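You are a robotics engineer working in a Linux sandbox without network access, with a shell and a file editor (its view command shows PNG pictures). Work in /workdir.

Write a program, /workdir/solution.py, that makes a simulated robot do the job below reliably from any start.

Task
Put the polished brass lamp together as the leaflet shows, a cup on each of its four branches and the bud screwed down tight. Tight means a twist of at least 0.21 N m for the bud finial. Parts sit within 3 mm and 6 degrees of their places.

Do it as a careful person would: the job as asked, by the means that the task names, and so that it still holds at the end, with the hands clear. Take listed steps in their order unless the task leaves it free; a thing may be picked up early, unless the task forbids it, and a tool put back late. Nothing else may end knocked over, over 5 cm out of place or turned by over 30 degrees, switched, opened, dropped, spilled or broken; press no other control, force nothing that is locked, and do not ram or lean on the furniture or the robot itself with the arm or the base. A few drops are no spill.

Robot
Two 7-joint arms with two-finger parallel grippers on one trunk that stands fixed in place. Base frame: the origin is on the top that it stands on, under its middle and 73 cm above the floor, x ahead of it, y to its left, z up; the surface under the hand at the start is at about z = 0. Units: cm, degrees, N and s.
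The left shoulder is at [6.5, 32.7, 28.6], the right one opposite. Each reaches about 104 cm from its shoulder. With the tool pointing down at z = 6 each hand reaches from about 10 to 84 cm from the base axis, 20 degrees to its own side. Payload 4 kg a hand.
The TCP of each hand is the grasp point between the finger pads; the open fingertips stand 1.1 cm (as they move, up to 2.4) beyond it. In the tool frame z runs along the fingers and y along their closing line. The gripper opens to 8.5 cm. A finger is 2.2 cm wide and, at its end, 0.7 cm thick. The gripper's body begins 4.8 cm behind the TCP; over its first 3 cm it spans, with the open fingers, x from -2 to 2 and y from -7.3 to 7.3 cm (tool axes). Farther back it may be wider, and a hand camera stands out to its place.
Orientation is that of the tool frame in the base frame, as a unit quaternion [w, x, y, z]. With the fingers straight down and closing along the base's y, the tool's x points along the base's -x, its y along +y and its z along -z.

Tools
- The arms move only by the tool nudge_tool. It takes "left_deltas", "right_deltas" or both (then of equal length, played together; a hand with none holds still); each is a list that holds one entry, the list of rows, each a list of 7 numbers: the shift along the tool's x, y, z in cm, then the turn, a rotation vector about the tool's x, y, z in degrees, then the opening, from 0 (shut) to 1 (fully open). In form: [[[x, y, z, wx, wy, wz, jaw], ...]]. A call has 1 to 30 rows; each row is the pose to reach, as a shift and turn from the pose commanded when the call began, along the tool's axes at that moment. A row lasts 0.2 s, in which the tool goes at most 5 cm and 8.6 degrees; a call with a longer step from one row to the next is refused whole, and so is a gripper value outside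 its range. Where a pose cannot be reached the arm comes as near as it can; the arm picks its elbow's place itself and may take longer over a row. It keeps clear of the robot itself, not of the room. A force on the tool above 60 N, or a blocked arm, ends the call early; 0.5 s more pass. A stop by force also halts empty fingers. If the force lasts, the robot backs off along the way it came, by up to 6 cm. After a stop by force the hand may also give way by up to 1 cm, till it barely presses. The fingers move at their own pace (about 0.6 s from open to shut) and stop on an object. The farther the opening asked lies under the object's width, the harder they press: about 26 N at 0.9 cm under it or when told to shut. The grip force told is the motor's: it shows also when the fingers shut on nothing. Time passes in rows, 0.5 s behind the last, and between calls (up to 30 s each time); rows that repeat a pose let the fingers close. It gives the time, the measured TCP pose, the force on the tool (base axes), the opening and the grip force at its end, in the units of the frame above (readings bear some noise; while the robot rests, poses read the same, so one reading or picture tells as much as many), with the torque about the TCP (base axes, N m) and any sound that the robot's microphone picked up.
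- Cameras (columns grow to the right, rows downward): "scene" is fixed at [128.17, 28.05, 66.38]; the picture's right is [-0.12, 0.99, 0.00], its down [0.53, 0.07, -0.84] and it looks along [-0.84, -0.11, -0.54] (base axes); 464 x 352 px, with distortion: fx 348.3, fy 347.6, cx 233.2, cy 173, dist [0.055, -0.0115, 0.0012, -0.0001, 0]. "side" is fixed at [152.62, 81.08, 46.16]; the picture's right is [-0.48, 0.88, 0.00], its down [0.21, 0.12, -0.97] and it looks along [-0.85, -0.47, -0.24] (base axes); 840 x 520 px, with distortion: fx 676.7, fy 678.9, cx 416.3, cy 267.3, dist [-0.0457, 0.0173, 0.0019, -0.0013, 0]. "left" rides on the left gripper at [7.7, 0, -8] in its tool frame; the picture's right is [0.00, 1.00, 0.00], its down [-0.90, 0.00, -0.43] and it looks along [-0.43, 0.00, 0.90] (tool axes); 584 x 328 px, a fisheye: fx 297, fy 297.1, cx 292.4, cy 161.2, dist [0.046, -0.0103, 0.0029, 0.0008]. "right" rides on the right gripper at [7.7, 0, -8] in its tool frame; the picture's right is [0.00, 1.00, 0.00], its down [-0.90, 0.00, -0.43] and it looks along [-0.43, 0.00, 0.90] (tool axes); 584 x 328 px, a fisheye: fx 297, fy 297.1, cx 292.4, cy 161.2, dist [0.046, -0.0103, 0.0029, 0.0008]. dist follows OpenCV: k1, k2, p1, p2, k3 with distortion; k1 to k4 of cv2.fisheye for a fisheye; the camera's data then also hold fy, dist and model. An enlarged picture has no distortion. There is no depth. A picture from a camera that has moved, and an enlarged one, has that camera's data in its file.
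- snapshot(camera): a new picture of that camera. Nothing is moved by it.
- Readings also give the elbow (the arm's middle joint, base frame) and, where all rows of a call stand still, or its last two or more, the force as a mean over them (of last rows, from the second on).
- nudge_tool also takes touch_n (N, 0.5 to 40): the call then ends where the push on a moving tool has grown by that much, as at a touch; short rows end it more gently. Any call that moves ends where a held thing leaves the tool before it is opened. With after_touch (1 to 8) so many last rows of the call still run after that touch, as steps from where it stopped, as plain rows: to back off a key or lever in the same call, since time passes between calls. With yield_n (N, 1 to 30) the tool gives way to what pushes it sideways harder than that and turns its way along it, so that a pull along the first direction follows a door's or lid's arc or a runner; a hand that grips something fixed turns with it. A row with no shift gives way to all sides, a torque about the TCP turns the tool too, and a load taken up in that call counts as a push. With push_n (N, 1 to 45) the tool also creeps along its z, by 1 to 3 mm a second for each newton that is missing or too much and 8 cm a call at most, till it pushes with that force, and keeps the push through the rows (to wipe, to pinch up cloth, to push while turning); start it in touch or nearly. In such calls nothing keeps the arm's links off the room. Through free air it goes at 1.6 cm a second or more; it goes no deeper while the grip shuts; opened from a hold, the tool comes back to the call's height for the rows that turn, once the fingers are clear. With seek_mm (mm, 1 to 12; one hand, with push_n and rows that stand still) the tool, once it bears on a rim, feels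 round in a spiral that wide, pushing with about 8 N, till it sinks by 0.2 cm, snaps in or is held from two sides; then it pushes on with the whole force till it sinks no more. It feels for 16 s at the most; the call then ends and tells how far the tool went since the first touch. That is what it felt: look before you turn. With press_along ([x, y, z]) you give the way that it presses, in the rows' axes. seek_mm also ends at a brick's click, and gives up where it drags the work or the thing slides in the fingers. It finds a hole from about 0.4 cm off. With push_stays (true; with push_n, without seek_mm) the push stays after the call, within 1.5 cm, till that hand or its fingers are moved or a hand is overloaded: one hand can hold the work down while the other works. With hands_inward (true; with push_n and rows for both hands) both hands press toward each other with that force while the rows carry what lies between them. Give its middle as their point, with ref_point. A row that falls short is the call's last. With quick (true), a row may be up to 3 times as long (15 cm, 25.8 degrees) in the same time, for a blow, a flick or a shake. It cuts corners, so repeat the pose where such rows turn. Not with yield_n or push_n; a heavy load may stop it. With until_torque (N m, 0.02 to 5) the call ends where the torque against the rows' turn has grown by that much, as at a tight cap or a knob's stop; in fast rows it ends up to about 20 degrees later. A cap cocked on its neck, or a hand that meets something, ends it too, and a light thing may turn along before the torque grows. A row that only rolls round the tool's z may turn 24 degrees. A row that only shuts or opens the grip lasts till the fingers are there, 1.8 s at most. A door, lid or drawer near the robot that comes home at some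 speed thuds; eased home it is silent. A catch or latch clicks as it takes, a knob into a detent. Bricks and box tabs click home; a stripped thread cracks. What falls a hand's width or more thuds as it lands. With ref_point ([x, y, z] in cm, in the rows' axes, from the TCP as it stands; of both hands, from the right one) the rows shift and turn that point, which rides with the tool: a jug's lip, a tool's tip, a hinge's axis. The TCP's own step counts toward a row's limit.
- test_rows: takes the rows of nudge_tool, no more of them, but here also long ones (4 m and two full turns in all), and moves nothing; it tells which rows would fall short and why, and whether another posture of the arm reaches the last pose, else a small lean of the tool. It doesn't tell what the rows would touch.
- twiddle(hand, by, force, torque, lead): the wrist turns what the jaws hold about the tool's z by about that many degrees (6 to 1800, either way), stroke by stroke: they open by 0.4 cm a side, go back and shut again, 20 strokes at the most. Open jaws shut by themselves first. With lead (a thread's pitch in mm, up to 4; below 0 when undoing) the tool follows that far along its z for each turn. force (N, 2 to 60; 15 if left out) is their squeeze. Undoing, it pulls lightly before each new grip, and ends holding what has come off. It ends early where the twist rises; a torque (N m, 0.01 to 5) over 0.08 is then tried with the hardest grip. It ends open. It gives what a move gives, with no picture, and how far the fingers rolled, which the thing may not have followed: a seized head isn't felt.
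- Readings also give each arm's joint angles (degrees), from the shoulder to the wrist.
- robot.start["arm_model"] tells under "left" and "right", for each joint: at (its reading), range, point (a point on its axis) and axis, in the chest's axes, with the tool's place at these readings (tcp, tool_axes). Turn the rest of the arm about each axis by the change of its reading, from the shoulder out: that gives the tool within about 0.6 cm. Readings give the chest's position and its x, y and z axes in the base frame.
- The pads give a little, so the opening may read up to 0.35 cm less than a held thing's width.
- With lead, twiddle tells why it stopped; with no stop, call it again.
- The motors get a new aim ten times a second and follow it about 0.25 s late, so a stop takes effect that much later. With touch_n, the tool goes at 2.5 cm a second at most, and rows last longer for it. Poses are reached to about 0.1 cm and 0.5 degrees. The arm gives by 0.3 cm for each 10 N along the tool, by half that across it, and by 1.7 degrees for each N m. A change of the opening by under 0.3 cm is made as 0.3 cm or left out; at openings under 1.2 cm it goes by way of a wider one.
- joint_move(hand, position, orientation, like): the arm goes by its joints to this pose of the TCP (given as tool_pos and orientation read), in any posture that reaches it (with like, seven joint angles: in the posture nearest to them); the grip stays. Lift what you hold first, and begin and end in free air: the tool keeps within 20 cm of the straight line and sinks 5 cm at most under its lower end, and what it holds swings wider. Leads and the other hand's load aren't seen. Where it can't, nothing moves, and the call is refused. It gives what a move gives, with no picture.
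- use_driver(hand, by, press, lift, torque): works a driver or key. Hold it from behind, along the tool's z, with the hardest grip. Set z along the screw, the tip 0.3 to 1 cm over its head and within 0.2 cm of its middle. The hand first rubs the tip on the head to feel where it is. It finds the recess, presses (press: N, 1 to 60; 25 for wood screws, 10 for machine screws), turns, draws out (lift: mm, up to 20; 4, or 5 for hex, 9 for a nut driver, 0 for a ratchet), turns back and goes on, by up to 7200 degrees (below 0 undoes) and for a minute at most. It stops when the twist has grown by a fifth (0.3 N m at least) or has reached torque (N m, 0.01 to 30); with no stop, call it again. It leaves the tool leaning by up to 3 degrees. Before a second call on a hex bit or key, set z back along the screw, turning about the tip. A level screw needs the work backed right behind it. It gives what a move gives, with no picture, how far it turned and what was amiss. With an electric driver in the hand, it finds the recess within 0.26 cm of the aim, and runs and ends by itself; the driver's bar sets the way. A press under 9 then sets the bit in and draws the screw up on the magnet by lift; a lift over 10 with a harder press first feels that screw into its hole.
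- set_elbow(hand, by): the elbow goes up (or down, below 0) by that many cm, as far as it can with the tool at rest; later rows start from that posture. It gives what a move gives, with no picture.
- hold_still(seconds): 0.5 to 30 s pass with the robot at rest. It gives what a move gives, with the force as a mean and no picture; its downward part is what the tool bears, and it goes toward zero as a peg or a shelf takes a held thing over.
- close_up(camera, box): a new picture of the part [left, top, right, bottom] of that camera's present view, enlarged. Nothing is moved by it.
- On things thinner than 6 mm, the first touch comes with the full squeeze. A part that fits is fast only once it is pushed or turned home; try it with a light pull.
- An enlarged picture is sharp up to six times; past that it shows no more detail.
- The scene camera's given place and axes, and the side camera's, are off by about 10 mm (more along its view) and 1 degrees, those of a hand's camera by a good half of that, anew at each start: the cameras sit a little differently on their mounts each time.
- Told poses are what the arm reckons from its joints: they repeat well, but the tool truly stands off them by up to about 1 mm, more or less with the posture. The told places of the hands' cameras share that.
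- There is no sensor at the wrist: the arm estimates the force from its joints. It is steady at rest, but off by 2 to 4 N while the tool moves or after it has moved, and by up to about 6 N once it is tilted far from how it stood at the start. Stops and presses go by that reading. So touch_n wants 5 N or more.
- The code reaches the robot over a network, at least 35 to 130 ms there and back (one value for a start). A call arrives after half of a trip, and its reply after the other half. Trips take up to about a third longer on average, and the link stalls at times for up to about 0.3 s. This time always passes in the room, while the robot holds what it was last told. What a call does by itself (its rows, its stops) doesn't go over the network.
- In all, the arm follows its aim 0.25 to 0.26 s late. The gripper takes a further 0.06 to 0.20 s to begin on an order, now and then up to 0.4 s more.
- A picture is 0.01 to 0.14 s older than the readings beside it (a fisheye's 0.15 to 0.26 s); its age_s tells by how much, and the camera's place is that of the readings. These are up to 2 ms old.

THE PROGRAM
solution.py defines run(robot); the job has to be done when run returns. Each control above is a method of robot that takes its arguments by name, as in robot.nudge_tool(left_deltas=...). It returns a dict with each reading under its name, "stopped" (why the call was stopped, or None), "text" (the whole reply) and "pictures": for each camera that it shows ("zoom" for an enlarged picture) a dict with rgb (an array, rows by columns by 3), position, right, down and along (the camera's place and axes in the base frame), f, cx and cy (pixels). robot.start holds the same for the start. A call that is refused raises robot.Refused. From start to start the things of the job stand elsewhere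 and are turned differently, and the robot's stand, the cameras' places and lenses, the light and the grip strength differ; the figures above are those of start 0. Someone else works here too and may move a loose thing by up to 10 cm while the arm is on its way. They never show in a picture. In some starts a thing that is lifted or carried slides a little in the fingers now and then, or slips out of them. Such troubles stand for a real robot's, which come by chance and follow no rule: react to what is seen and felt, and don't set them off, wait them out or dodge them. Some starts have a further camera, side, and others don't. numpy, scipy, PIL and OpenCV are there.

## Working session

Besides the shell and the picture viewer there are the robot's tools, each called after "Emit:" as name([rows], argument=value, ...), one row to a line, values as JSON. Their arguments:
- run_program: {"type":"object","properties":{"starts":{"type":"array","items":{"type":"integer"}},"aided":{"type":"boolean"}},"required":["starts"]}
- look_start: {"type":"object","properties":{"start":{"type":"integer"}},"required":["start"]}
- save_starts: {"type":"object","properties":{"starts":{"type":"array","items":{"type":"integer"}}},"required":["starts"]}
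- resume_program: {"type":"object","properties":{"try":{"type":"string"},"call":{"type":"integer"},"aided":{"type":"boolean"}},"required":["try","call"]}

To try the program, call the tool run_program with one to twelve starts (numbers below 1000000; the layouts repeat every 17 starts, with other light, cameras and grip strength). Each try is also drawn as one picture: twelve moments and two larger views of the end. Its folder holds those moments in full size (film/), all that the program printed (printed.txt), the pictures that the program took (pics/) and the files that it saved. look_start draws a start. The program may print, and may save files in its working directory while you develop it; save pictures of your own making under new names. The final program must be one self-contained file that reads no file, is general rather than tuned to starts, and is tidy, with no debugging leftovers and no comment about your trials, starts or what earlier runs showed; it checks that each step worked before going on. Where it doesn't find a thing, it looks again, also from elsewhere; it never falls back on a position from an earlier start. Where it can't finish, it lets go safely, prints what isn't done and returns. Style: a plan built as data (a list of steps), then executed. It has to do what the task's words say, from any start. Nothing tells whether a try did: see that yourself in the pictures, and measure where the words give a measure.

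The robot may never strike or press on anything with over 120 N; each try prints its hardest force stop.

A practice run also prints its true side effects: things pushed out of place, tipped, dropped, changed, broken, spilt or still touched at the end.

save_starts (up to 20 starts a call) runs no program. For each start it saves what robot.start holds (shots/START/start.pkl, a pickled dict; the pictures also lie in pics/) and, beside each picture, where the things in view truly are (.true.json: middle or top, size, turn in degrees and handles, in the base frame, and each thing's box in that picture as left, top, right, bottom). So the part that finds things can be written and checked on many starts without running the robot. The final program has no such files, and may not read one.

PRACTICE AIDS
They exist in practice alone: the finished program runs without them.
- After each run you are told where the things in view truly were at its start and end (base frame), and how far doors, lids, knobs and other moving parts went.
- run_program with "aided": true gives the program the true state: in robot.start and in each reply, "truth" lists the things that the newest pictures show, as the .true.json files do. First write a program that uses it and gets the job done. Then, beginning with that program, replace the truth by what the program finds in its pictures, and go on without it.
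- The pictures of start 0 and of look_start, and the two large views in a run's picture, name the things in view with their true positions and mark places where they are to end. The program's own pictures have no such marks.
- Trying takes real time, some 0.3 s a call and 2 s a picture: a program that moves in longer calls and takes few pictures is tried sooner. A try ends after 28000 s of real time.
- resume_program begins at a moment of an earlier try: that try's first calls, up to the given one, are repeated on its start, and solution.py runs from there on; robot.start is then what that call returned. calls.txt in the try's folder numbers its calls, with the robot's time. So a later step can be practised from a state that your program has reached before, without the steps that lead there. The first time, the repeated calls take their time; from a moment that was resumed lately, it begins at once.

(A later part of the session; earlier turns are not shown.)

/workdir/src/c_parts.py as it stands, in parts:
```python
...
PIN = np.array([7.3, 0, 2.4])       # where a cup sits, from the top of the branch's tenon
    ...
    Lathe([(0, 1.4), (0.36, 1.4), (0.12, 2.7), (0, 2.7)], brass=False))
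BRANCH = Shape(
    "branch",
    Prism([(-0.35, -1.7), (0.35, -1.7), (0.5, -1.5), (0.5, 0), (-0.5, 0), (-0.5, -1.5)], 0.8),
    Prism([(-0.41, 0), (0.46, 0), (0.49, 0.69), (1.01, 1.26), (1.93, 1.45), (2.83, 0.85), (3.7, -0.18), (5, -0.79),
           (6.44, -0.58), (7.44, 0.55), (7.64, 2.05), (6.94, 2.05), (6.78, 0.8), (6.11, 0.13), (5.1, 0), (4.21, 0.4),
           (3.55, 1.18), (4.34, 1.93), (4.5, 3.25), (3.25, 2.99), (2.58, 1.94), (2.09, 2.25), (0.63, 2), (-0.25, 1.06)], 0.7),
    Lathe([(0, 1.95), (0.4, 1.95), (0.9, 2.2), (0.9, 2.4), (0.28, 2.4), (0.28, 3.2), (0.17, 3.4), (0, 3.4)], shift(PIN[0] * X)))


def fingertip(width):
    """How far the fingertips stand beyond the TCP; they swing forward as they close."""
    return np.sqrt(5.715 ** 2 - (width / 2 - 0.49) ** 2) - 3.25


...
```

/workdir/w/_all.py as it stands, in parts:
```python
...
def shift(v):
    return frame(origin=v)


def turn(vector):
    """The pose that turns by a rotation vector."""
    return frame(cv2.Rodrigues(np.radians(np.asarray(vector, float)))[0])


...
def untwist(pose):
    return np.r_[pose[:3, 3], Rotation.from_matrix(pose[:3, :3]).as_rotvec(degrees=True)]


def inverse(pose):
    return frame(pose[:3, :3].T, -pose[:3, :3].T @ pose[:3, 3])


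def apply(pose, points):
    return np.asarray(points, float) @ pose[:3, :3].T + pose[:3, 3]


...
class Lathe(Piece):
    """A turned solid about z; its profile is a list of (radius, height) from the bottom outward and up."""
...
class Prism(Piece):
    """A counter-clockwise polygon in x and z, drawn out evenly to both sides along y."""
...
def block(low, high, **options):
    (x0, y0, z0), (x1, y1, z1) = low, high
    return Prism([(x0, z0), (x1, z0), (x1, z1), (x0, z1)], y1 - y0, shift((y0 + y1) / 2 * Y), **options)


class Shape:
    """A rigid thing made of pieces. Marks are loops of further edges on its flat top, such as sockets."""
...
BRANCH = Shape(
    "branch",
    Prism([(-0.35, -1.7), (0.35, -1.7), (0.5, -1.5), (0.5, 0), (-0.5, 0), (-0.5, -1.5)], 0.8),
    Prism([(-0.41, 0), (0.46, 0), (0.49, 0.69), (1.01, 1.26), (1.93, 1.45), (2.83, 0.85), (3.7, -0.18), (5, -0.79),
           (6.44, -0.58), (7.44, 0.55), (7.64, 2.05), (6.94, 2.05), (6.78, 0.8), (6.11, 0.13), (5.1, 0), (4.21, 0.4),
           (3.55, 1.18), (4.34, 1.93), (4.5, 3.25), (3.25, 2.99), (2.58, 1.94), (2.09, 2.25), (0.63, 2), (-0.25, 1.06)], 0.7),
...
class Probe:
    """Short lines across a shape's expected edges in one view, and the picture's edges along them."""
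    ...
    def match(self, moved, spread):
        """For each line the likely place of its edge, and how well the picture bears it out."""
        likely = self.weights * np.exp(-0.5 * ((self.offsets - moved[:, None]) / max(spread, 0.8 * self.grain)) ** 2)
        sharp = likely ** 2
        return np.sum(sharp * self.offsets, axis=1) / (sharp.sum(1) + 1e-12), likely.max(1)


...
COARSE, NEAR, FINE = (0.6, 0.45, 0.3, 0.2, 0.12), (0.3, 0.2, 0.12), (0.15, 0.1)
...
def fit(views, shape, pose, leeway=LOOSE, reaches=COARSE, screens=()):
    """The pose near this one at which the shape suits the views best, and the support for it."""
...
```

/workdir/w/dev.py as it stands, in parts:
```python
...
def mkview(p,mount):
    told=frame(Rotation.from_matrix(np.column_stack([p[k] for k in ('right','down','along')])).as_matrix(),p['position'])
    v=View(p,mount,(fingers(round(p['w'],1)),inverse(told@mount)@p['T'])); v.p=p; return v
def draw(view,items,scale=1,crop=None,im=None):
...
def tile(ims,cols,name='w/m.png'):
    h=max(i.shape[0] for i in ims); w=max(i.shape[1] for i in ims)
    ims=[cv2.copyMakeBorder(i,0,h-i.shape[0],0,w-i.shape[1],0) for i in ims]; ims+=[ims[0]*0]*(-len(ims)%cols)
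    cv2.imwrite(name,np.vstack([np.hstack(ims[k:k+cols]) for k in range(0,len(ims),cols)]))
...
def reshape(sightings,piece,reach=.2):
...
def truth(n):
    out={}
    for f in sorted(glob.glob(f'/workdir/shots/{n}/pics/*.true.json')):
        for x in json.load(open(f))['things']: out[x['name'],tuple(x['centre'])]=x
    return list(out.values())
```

View /workdir/w/m.png

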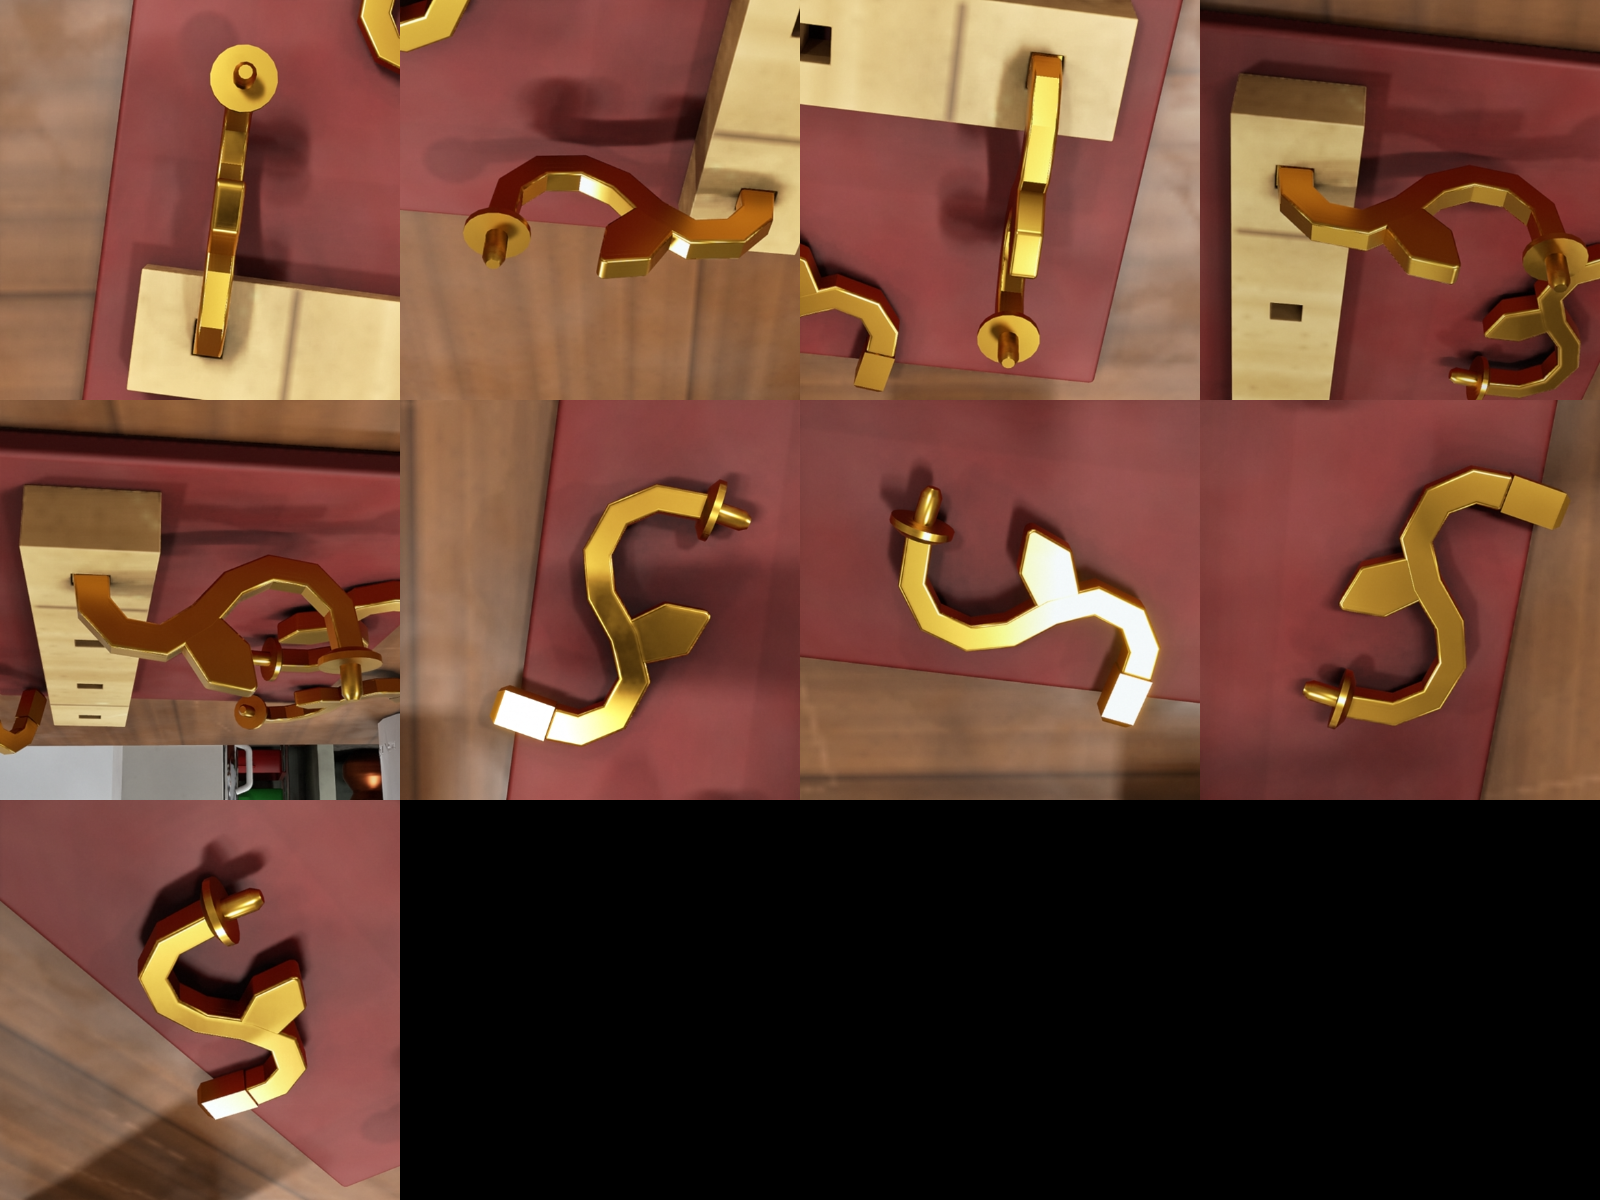

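```bash
cd /workdir; cat > w/t7.py <<'E'
exec(open('/workdir/w/dev.py').read())
import io, contextlib
L8=pickle.load(open('runs/008_start8/log.pkl','rb')); M8=pickle.load(open('w/mount8.pkl','rb'))
vh=[mkview(p,M8['left']) for p in L8 if p['tag']=='branch holder']; vf=[mkview(p,M8['left']) for p in L8 if p['tag']=='branch flat']
sh=BRANCH
HOLD=(Shape('h',block((-1.7,-3,-3),(1.7,3,-.02),brass=False)))
ph,s=fit(vh,sh,shift([20.8,1.3,3.3])@turn(172*Z)@shift(-sh.middle)); print(s,untwist(ph),apply(ph,sh.middle))
pf,s=max((fit(vf,sh,shift([16.3,9.5,1.5])@turn(a*Z)@turn(b*X)@shift(-sh.middle)) for a in (70,250) for b in (90,-90)),key=lambda r:r[1]); print(s,untwist(pf),apply(pf,sh.middle))
S=[(v,ph) for v in vh]+[(v,pf) for v in vf]
T=[sh.pieces[0].section.corners,0.8]; B=[sh.pieces[1].section.corners,.7]; P=sh.pieces[2].profile.corners; pin=7.3
def mk(): return Shape('b',Prism(T[0],T[1],step=.12),Prism(B[0],B[1],step=.12),Lathe([tuple(c) for c in P],shift(pin*X),step=.1))
for it in range(7):
    s2=mk()
    R=[fit([v],s2,p,(.1,.1,.1,.3,.3,.3),NEAR,screens=[(HOLD,p)] if i<len(vh) else ()) for i,(v,p) in enumerate(S)]; S=[(v,r[0]) for (v,p),r in zip(S,R)]; print(np.array([r[1] for r in R]))
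    r=.2 if it<3 else .08
    with contextlib.redirect_stdout(io.StringIO() if it<6 else sys.stdout):
        T[0]=reshape([(v,s2,p) for v,p in S[len(vh):]],s2.pieces[0],r)
        B[0]=reshape([(v,s2,p) for v,p in S],s2.pieces[1],r)
        new=reshape([(v,s2,p) for v,p in S],s2.pieces[2],r); new[P[:,0]==0,0]=0; P=new
    sc={}
    for d in (-.08,-.04,-.02,0,.02,.04,.08):
        s3=Shape('p',Lathe([tuple(c) for c in P],shift((pin+d)*X),step=.1)); t=[]
        for v,p in S:
            pr=Probe(v,s3,inverse(v.pose)@p,.1); t.append(pr.match(np.zeros(pr.count),.02)[1].mean())
        sc[d]=np.mean(t)
    pin+=max(sc,key=sc.get); print(pin)
for v,p in S: print(untwist(inverse(ph if v in vh else pf)@p))
tile([draw(v,[(s2,p)],530,sh.radius*1.05) for v,p in S[1:2]+S[3:]],3)
E
python w/t7.py
```

```text
0.40807594637538164 [ 24.593   0.815   2.594  -1.49    0.646 172.054] [20.766  1.354  3.375]
0.46944789093551453 [14.211  6.197  1.306 78.746 51.523 57.256] [16.328  9.514  1.555]
[0.559 0.576 0.486 0.544 0.445 0.546 0.495 0.468 0.525]
7.3
[0.606 0.634 0.491 0.627 0.517 0.628 0.551 0.572 0.563]
7.3
[0.611 0.65  0.513 0.653 0.544 0.637 0.566 0.583 0.588]
7.3
[0.617 0.647 0.528 0.654 0.556 0.648 0.581 0.593 0.597]
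7.3
[0.625 0.673 0.538 0.663 0.575 0.686 0.603 0.623 0.629]
7.3
[0.626 0.685 0.545 0.66  0.579 0.694 0.609 0.634 0.645]
7.3
[0.624 0.686 0.556 0.663 0.583 0.699 0.613 0.643 0.652]
   [-0.376 -1.698] -> [-0.378 -1.7  ] [1. 6.]
   [ 0.411 -1.714] -> [ 0.412 -1.716] [4. 9.]
   [ 0.505 -1.517] -> [ 0.505 -1.515] [17.  0.]
   [ 0.527 -0.049] -> [ 0.527 -0.051] [17. 10.]
   [-0.529 -0.036] -> [-0.53  -0.038] [11.  7.]
   [-0.541 -1.528] -> [-0.539 -1.529] [11.  0.]
   thickness 0.7858756461580084
   [-0.452  0.008] -> [-0.454  0.005] [24.  4.]
   [ 0.487 -0.025] -> [ 0.487 -0.022] [9. 3.]
   [0.544 0.647] -> [0.542 0.646] [18.  4.]
   [1.032 1.25 ] -> [1.03  1.249] [ 6. 14.]
   [1.914 1.406] -> [1.913 1.405] [ 4. 18.]
   [2.839 0.805] -> [2.841 0.802] [12. 15.]
   [ 3.769 -0.223] -> [ 3.768 -0.224] [11. 20.]
   [ 5.018 -0.787] -> [ 5.019 -0.788] [ 3. 30.]
   [ 6.457 -0.541] -> [ 6.459 -0.542] [12. 27.]
   [7.425 0.536] -> [7.427 0.535] [33. 10.]
   [7.645 2.049] -> [7.647 2.049] [15.  0.]
   [6.932 2.051] -> [6.933 2.051] [11.  0.]
   [6.748 0.843] -> [6.749 0.844] [28.  8.]
   [6.105 0.141] -> [6.106 0.141] [10. 27.]
   [5.139 0.013] -> [5.14  0.012] [ 4. 35.]
   [4.226 0.443] -> [4.227 0.445] [12. 22.]
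   [3.607 1.153] -> [3.609 1.154] [16. 14.]
   [4.388 1.929] -> [4.387 1.927] [31. 10.]
   [4.581 3.285] -> [4.583 3.288] [22. 19.]
   [3.224 2.996] -> [3.224 2.997] [16. 32.]
   [2.583 1.957] -> [2.583 1.962] [25. 12.]
   [2.115 2.257] -> [2.112 2.258] [ 4. 32.]
   [0.604 2.034] -> [0.602 2.035] [14. 38.]
   [-0.298  1.04 ] -> [-0.3    1.041] [29. 11.]
   thickness 0.7036433926132162
   [0.   1.95] -> [0.   1.95] [0. 0.]
   [0.426 1.911] -> [0.425 1.913] [2. 7.]
   [0.878 2.18 ] -> [0.878 2.18 ] [69. 94.]
   [0.894 2.392] -> [0.894 2.392] [145. 130.]
   [0.283 2.381] -> [0.283 2.382] [43. 10.]
   [0.291 3.168] -> [0.291 3.168] [39.  2.]
   [0.175 3.385] -> [0.175 3.386] [30. 31.]
   [0.   3.39] -> [0.   3.39] [0. 0.]
7.3
[-0.056  0.05   0.131  0.901 -0.005  0.101]
[ 0.01  -0.041  0.03  -0.103 -0.032  0.058]
[-0.097 -0.051  0.123 -1.005  0.21  -0.688]
[-0.021  0.125  0.061 -0.467  0.006 -0.258]
[-0.028  0.167  0.086 -0.577  0.062 -0.447]
[-0.031  0.014 -0.016  0.491 -0.127 -0.238]
[-0.008 -0.071 -0.026  0.537  0.158 -0.073]
[ 0.041 -0.011 -0.021  0.531 -0.01  -0.094]
[-0.02  -0.034  0.005  0.858 -0.047  0.192]
```

View /workdir/w/m.png

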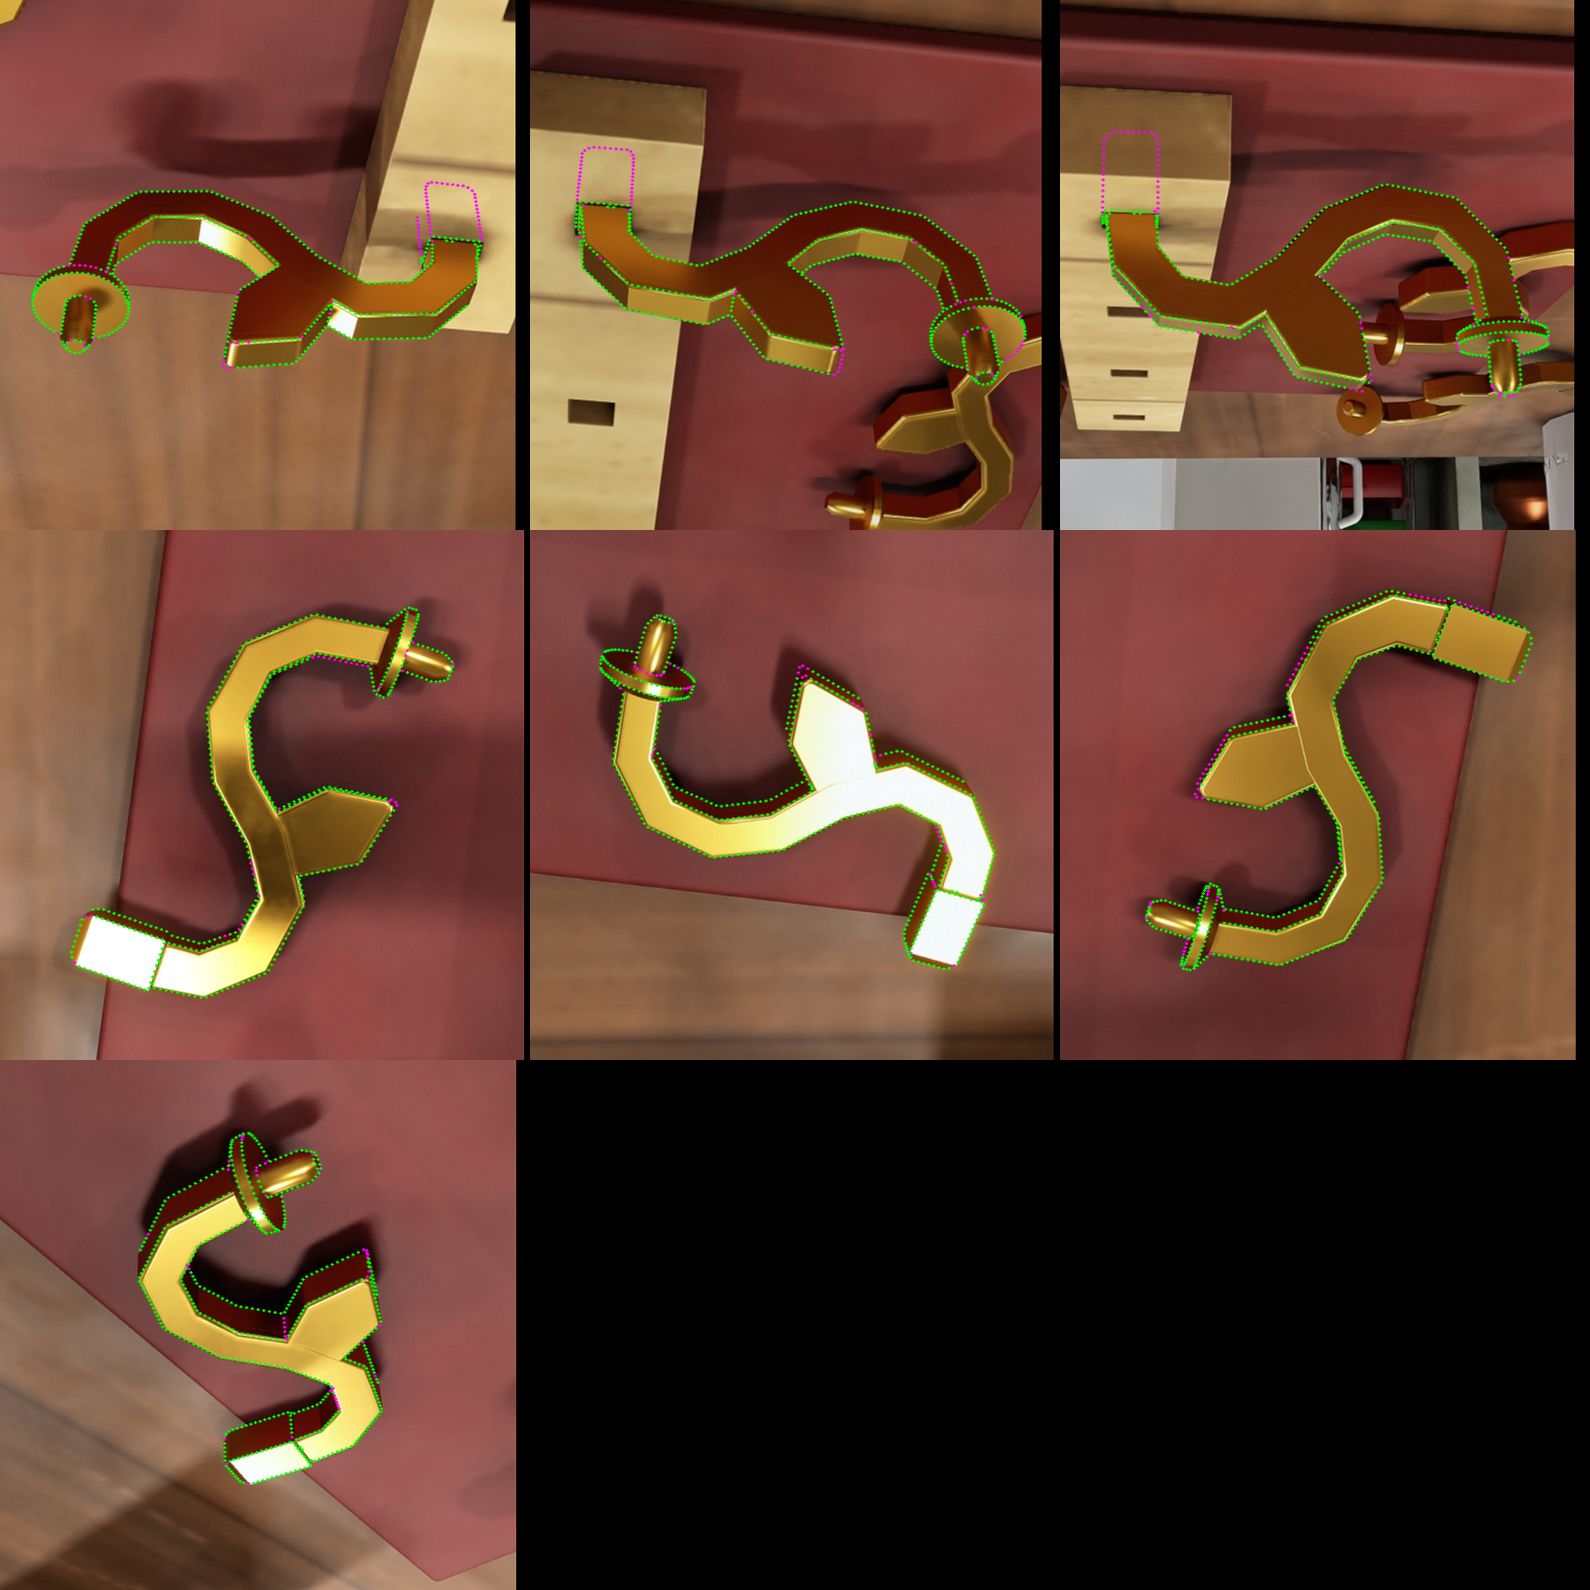

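```bash
cd /workdir; python - <<'E'
s=open('src/c_parts.py').read()
a=s.index('BRANCH = '); b=s.index('def fingertip')
s=s[:a]+'''BRANCH = Shape(
    "branch",
    Prism([(-0.36, -1.7), (0.36, -1.7), (0.51, -1.52), (0.51, 0), (-0.51, 0), (-0.51, -1.52)], 0.8),
    Prism([(-0.46, 0), (0.47, 0), (0.54, 0.66), (1.03, 1.26), (1.92, 1.42), (2.85, 0.81), (3.77, -0.21), (5.02, -0.77),
           (6.45, -0.53), (7.42, 0.54), (7.65, 2.05), (6.94, 2.05), (6.76, 0.84), (6.11, 0.13), (5.14, 0), (4.22, 0.44),
           (3.6, 1.15), (4.38, 1.93), (4.55, 3.26), (3.23, 2.99), (2.58, 1.95), (2.11, 2.25), (0.61, 2.02), (-0.29, 1.04)],
          0.7),
    Lathe([(0, 1.9), (0.42, 1.9), (0.89, 2.19), (0.89, 2.4), (0.28, 2.4), (0.28, 3.18), (0.17, 3.4), (0, 3.4)],
          shift(PIN[0] * X)))


'''+s[b:]
open('src/c_parts.py','w').write(s)
E
cat > w/t8.py <<'E'
exec(open('/workdir/w/dev.py').read())
ab={'lamp foot':'F','stout lamp stem':'St','branch hub':'H','slim lamp stem':'Sl','crown dish':'D','lamp branch':'B','wick cup':'c','bud finial':'bud','brass lamp leaflet':'L','lamp parts board':'PB'}
for n in range(17):
    for m in (n,n+17):
        T=truth(m)
        if m>n and sorted((x['name'],x['centre']) for x in T)==sorted((x['name'],x['centre']) for x in truth(n)): continue
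        print(m,len(T),' '.join(f"{ab.get(x['name'],x['name'])}({x['centre'][0]:.0f},{x['centre'][1]:.0f}"+(f",y{x['yaw']:.0f}" if ab.get(x['name']) in ('L','PB',None) else '')+(f",t{x['tilt']}" if x['tilt'] else '')+')' for x in sorted(T,key=lambda x:x['name'])))
E
python w/t8.py
```

```text
0 16 H(47,27) L(37,57,y47) bud(49,36,t106) D(52,43) B(5,-13,t11) B(18,-22,t83) B(18,-12,t11) B(26,-8,t85) F(32,10) PB(52,32,y41) Sl(55,24) St(40,37) c(53,31) c(59,37) c(62,20) c(67,33)
1 16 H(29,-17) L(58,-22,y-93) bud(43,-28,t106) D(39,-34) B(15,42,t90) B(33,41,t94) B(17,16,t98) B(33,18,t12) F(25,4) PB(30,-27,y-92) Sl(36,-26) St(40,-18) c(29,-25) c(29,-36) c(14,-29,t63) c(21,-35)
2 16 H(48,27) L(37,57,y46) bud(60,26,t106) D(52,48) B(14,-24,t90) B(45,-2,t90) B(11,-3,t90) B(17,-17,t90) F(35,15) PB(53,32,y45) Sl(70,24,t88) St(45,40) c(55,33) c(60,37) c(58,15,t62) c(63,32)
3 16 H(43,28) L(34,56,y46) bud(46,36) D(54,46) B(10,-20,t19) B(17,-22,t90) B(14,4,t90) B(30,-10,t90) F(32,14) PB(53,32,y45) Sl(57,18) St(38,37) c(54,32) c(61,39) c(59,25) c(65,32)
4 16 H(30,-34) L(59,-42,y-95) bud(22,-38,t106) D(39,-52) B(22,8,t90) B(31,4,t2) B(22,20,t90) B(46,-15,t90) F(28,-19) PB(30,-45,y-90) Sl(17,-36) St(43,-36) c(29,-46) c(29,-54) c(21,-46) c(20,-52)
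5 16 H(31,-26) L(60,-36,y-90) bud(49,-37,t106) D(40,-46) B(21,29,t11) B(34,37,t90) B(12,13,t95) B(22,14,t1) F(21,-6) PB(30,-35,y-90) Sl(13,-25,t88) St(39,-24) c(29,-36) c(27,-46) c(20,-33) c(18,-45)
6 16 H(28,-17) L(57,-25,y-88) bud(37,-24) D(37,-36) B(34,37,t19) B(22,35,t90) B(18,24,t90) B(27,45,t109) F(20,5) PB(30,-26,y-88) Sl(18,-17) St(42,-19) c(28,-27) c(28,-35) c(20,-27) c(21,-35)
23 16 H(28,-17) L(57,-25,y-88) bud(37,-24) D(37,-36) B(34,37,t19) B(22,35,t90) B(18,24,t90) B(27,45,t109) F(20,5) PB(30,-26,y-88) Sl(18,-17) St(42,-19) c(28,-27) c(29,-35) c(20,-27) c(21,-35)
7 15 H(32,-16) L(59,-26,y-85) bud(42,-24,t106) D(41,-36) B(16,35,t90) B(18,19,t90) B(33,18,t19) B(20,51,t90) F(17,-1) Sl(23,-15) St(16,-14,t17) c(31,-27) c(28,-33) c(18,-24) c(17,-34)
24 16 H(32,-16) L(59,-26,y-85) bud(42,-24,t106) D(41,-36) B(16,35,t90) B(18,19,t90) B(33,18,t19) B(20,51,t90) F(17,-1) PB(31,-25,y-98) Sl(23,-15) St(16,-14,t17) c(31,-27) c(28,-33) c(18,-24) c(17,-34)
8 16 H(31,-36) L(60,-50,y-92) bud(43,-41,t106) D(42,-54) B(16,22,t86) B(32,17,t19) B(16,10,t90) B(21,1,t1) F(33,-20) PB(30,-45,y-90) Sl(24,-37) St(40,-36) c(29,-43) c(29,-57) c(19,-50) c(14,-34,t59)
25 16 H(31,-36) L(60,-50,y-92) bud(43,-41,t106) D(42,-54) B(16,22,t86) B(32,17,t19) B(16,10,t90) B(21,1,t1) F(33,-20) PB(30,-45,y-90) Sl(24,-37) St(40,-36) c(29,-43) c(29,-57) c(19,-50) c(14,-34,t59)
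9 16 H(34,-17) L(60,-26,y-92) bud(44,-21,t106) D(43,-36) B(16,25,t104) B(18,37,t90) B(33,16,t95) B(29,41,t11) F(24,-0) PB(31,-26,y-90) Sl(23,-21) St(43,-15) c(15,-23,t62) c(29,-34) c(15,-14) c(14,-31,t62)
10 16 H(31,-36) L(60,-46,y-88) bud(41,-48,t106) D(43,-56) B(16,21,t73) B(18,16,t90) B(27,9,t1) B(28,2,t1) F(32,-18) PB(30,-45,y-90) Sl(40,-42) St(40,-36) c(29,-46) c(29,-54) c(14,-34,t62) c(22,-46)
11 16 H(29,-16) L(60,-23,y-93) bud(38,-23) D(41,-35) B(19,28,t90) B(20,42,t90) B(21,36,t11) B(36,41,t90) F(19,3) PB(30,-25,y-90) Sl(14,-37,t88) St(44,-16) c(31,-28) c(24,-36) c(14,-19,t60) c(22,-27)
28 16 branch board(26,32,y-179) H(29,-16) L(60,-23,y-93) bud(38,-23) D(41,-35) B(19,28,t90) B(20,42,t90) B(21,36,t11) B(36,41,t90) F(19,3) Sl(14,-37,t88) St(44,-16) c(31,-28) c(24,-36) c(14,-19,t60) c(22,-27)
12 16 H(46,26) L(38,58,y45) bud(44,40,t106) D(53,46) B(6,-9,t108) B(17,-22,t90) B(41,-15,t90) B(17,1,t106) F(34,10) PB(53,32,y46) Sl(68,21,t88) St(37,36) c(58,30) c(61,36) c(61,18,t63) c(72,29,t63)
13 16 H(40,28) L(30,57,y45) bud(38,39,t106) D(45,48) B(-12,-7,t90) B(3,-22,t90) B(26,-4,t93) B(13,3,t80) F(37,6) PB(46,34,y43) Sl(44,23) St(34,33) c(48,33) c(54,38) c(50,24) c(61,25,t60)
14 16 H(39,29) L(28,56,y47) bud(42,40,t106) D(49,43) B(-1,-16,t66) B(19,-13,t90) B(3,-20,t19) B(20,-9,t90) F(25,13) PB(47,33,y27) Sl(43,24) St(34,37) c(46,32) c(55,35) c(49,25) c(59,25)
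15 16 H(26,-17) L(60,-32,y-93) bud(45,-24,t106) D(41,-35) B(22,42,t84) B(34,41,t19) B(33,22,t3) B(18,22,t91) F(20,4) PB(31,-26,y-101) Sl(22,-28) St(42,-19) c(29,-26) c(27,-36) c(15,-19,t63) c(14,-31,t62)
32 16 H(26,-17) L(60,-32,y-93) bud(45,-24,t106) D(41,-35) B(22,42,t84) B(34,41,t19) B(33,22,t3) B(18,22,t91) F(20,4) PB(31,-26,y-101) Sl(22,-28) St(42,-19) c(29,-26) c(27,-36) c(15,-19,t63) c(14,-31,t62)
16 16 H(31,-25) L(61,-38,y-90) bud(34,-32,t106) D(39,-41) B(16,25,t90) B(31,31,t11) B(32,21,t2) B(44,1,t90) F(18,-6) PB(30,-34,y-91) Sl(18,-28) St(41,-30) c(29,-34) c(29,-42) c(19,-36) c(18,-45)
33 16 branch board(24,22,y-179) H(31,-25) L(61,-38,y-90) bud(34,-32,t106) D(39,-41) B(16,25,t90) B(31,31,t11) B(32,21,t2) B(44,1,t90) F(18,-6) Sl(18,-28) St(41,-30) c(29,-34) c(29,-42) c(19,-36) c(18,-45)
```

```bash
cd /workdir; cat w/mont.py; ls shots/13/pics shots/14/pics shots/2/pics; python w/mont.py w/m.png 2 840 shots/13/pics/*scene.png shots/14/pics/*scene.png shots/10/pics/*scene.png shots/7/pics/*scene.png
```

```text
import sys, cv2, numpy as np
# mont.py out cols cellw files...
out,cols,w=sys.argv[1],int(sys.argv[2]),int(sys.argv[3])
ims=[]
for f in sys.argv[4:]:
    im=cv2.imread(f); h=int(im.shape[0]*w/im.shape[1]); im=cv2.resize(im,(w,h),interpolation=cv2.INTER_AREA if w<im.shape[1] else cv2.INTER_CUBIC)
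    cv2.putText(im,f.split('/')[-1][:-4],(4,14),0,.45,(255,255,0),1); ims.append(im)
rows=[]
for k in range(0,len(ims),cols):
    r=ims[k:k+cols]; H=max(i.shape[0] for i in r)
    r=[np.vstack([i,np.zeros((H-i.shape[0],w,3),np.uint8)]) for i in r]+[np.zeros((H,w,3),np.uint8)]*(cols-len(r))
    rows.append(np.hstack(r))
cv2.imwrite(out,np.vstack(rows))
shots/13/pics:
000_left.json
000_left.png
000_left.true.json
000_right.json
000_right.png
000_right.true.json
000_scene.json
000_scene.png
000_scene.true.json
000_side.json
000_side.png
000_side.true.json

shots/14/pics:
000_left.json
000_left.png
000_left.true.json
000_right.json
000_right.png
000_right.true.json
000_scene.json
000_scene.png
000_scene.true.json
000_side.json
000_side.png
000_side.true.json

shots/2/pics:
000_left.json
000_left.png
000_left.true.json
000_right.json
000_right.png
000_right.true.json
000_scene.json
000_scene.png
000_scene.true.json
000_side.json
000_side.png
000_side.true.json
```

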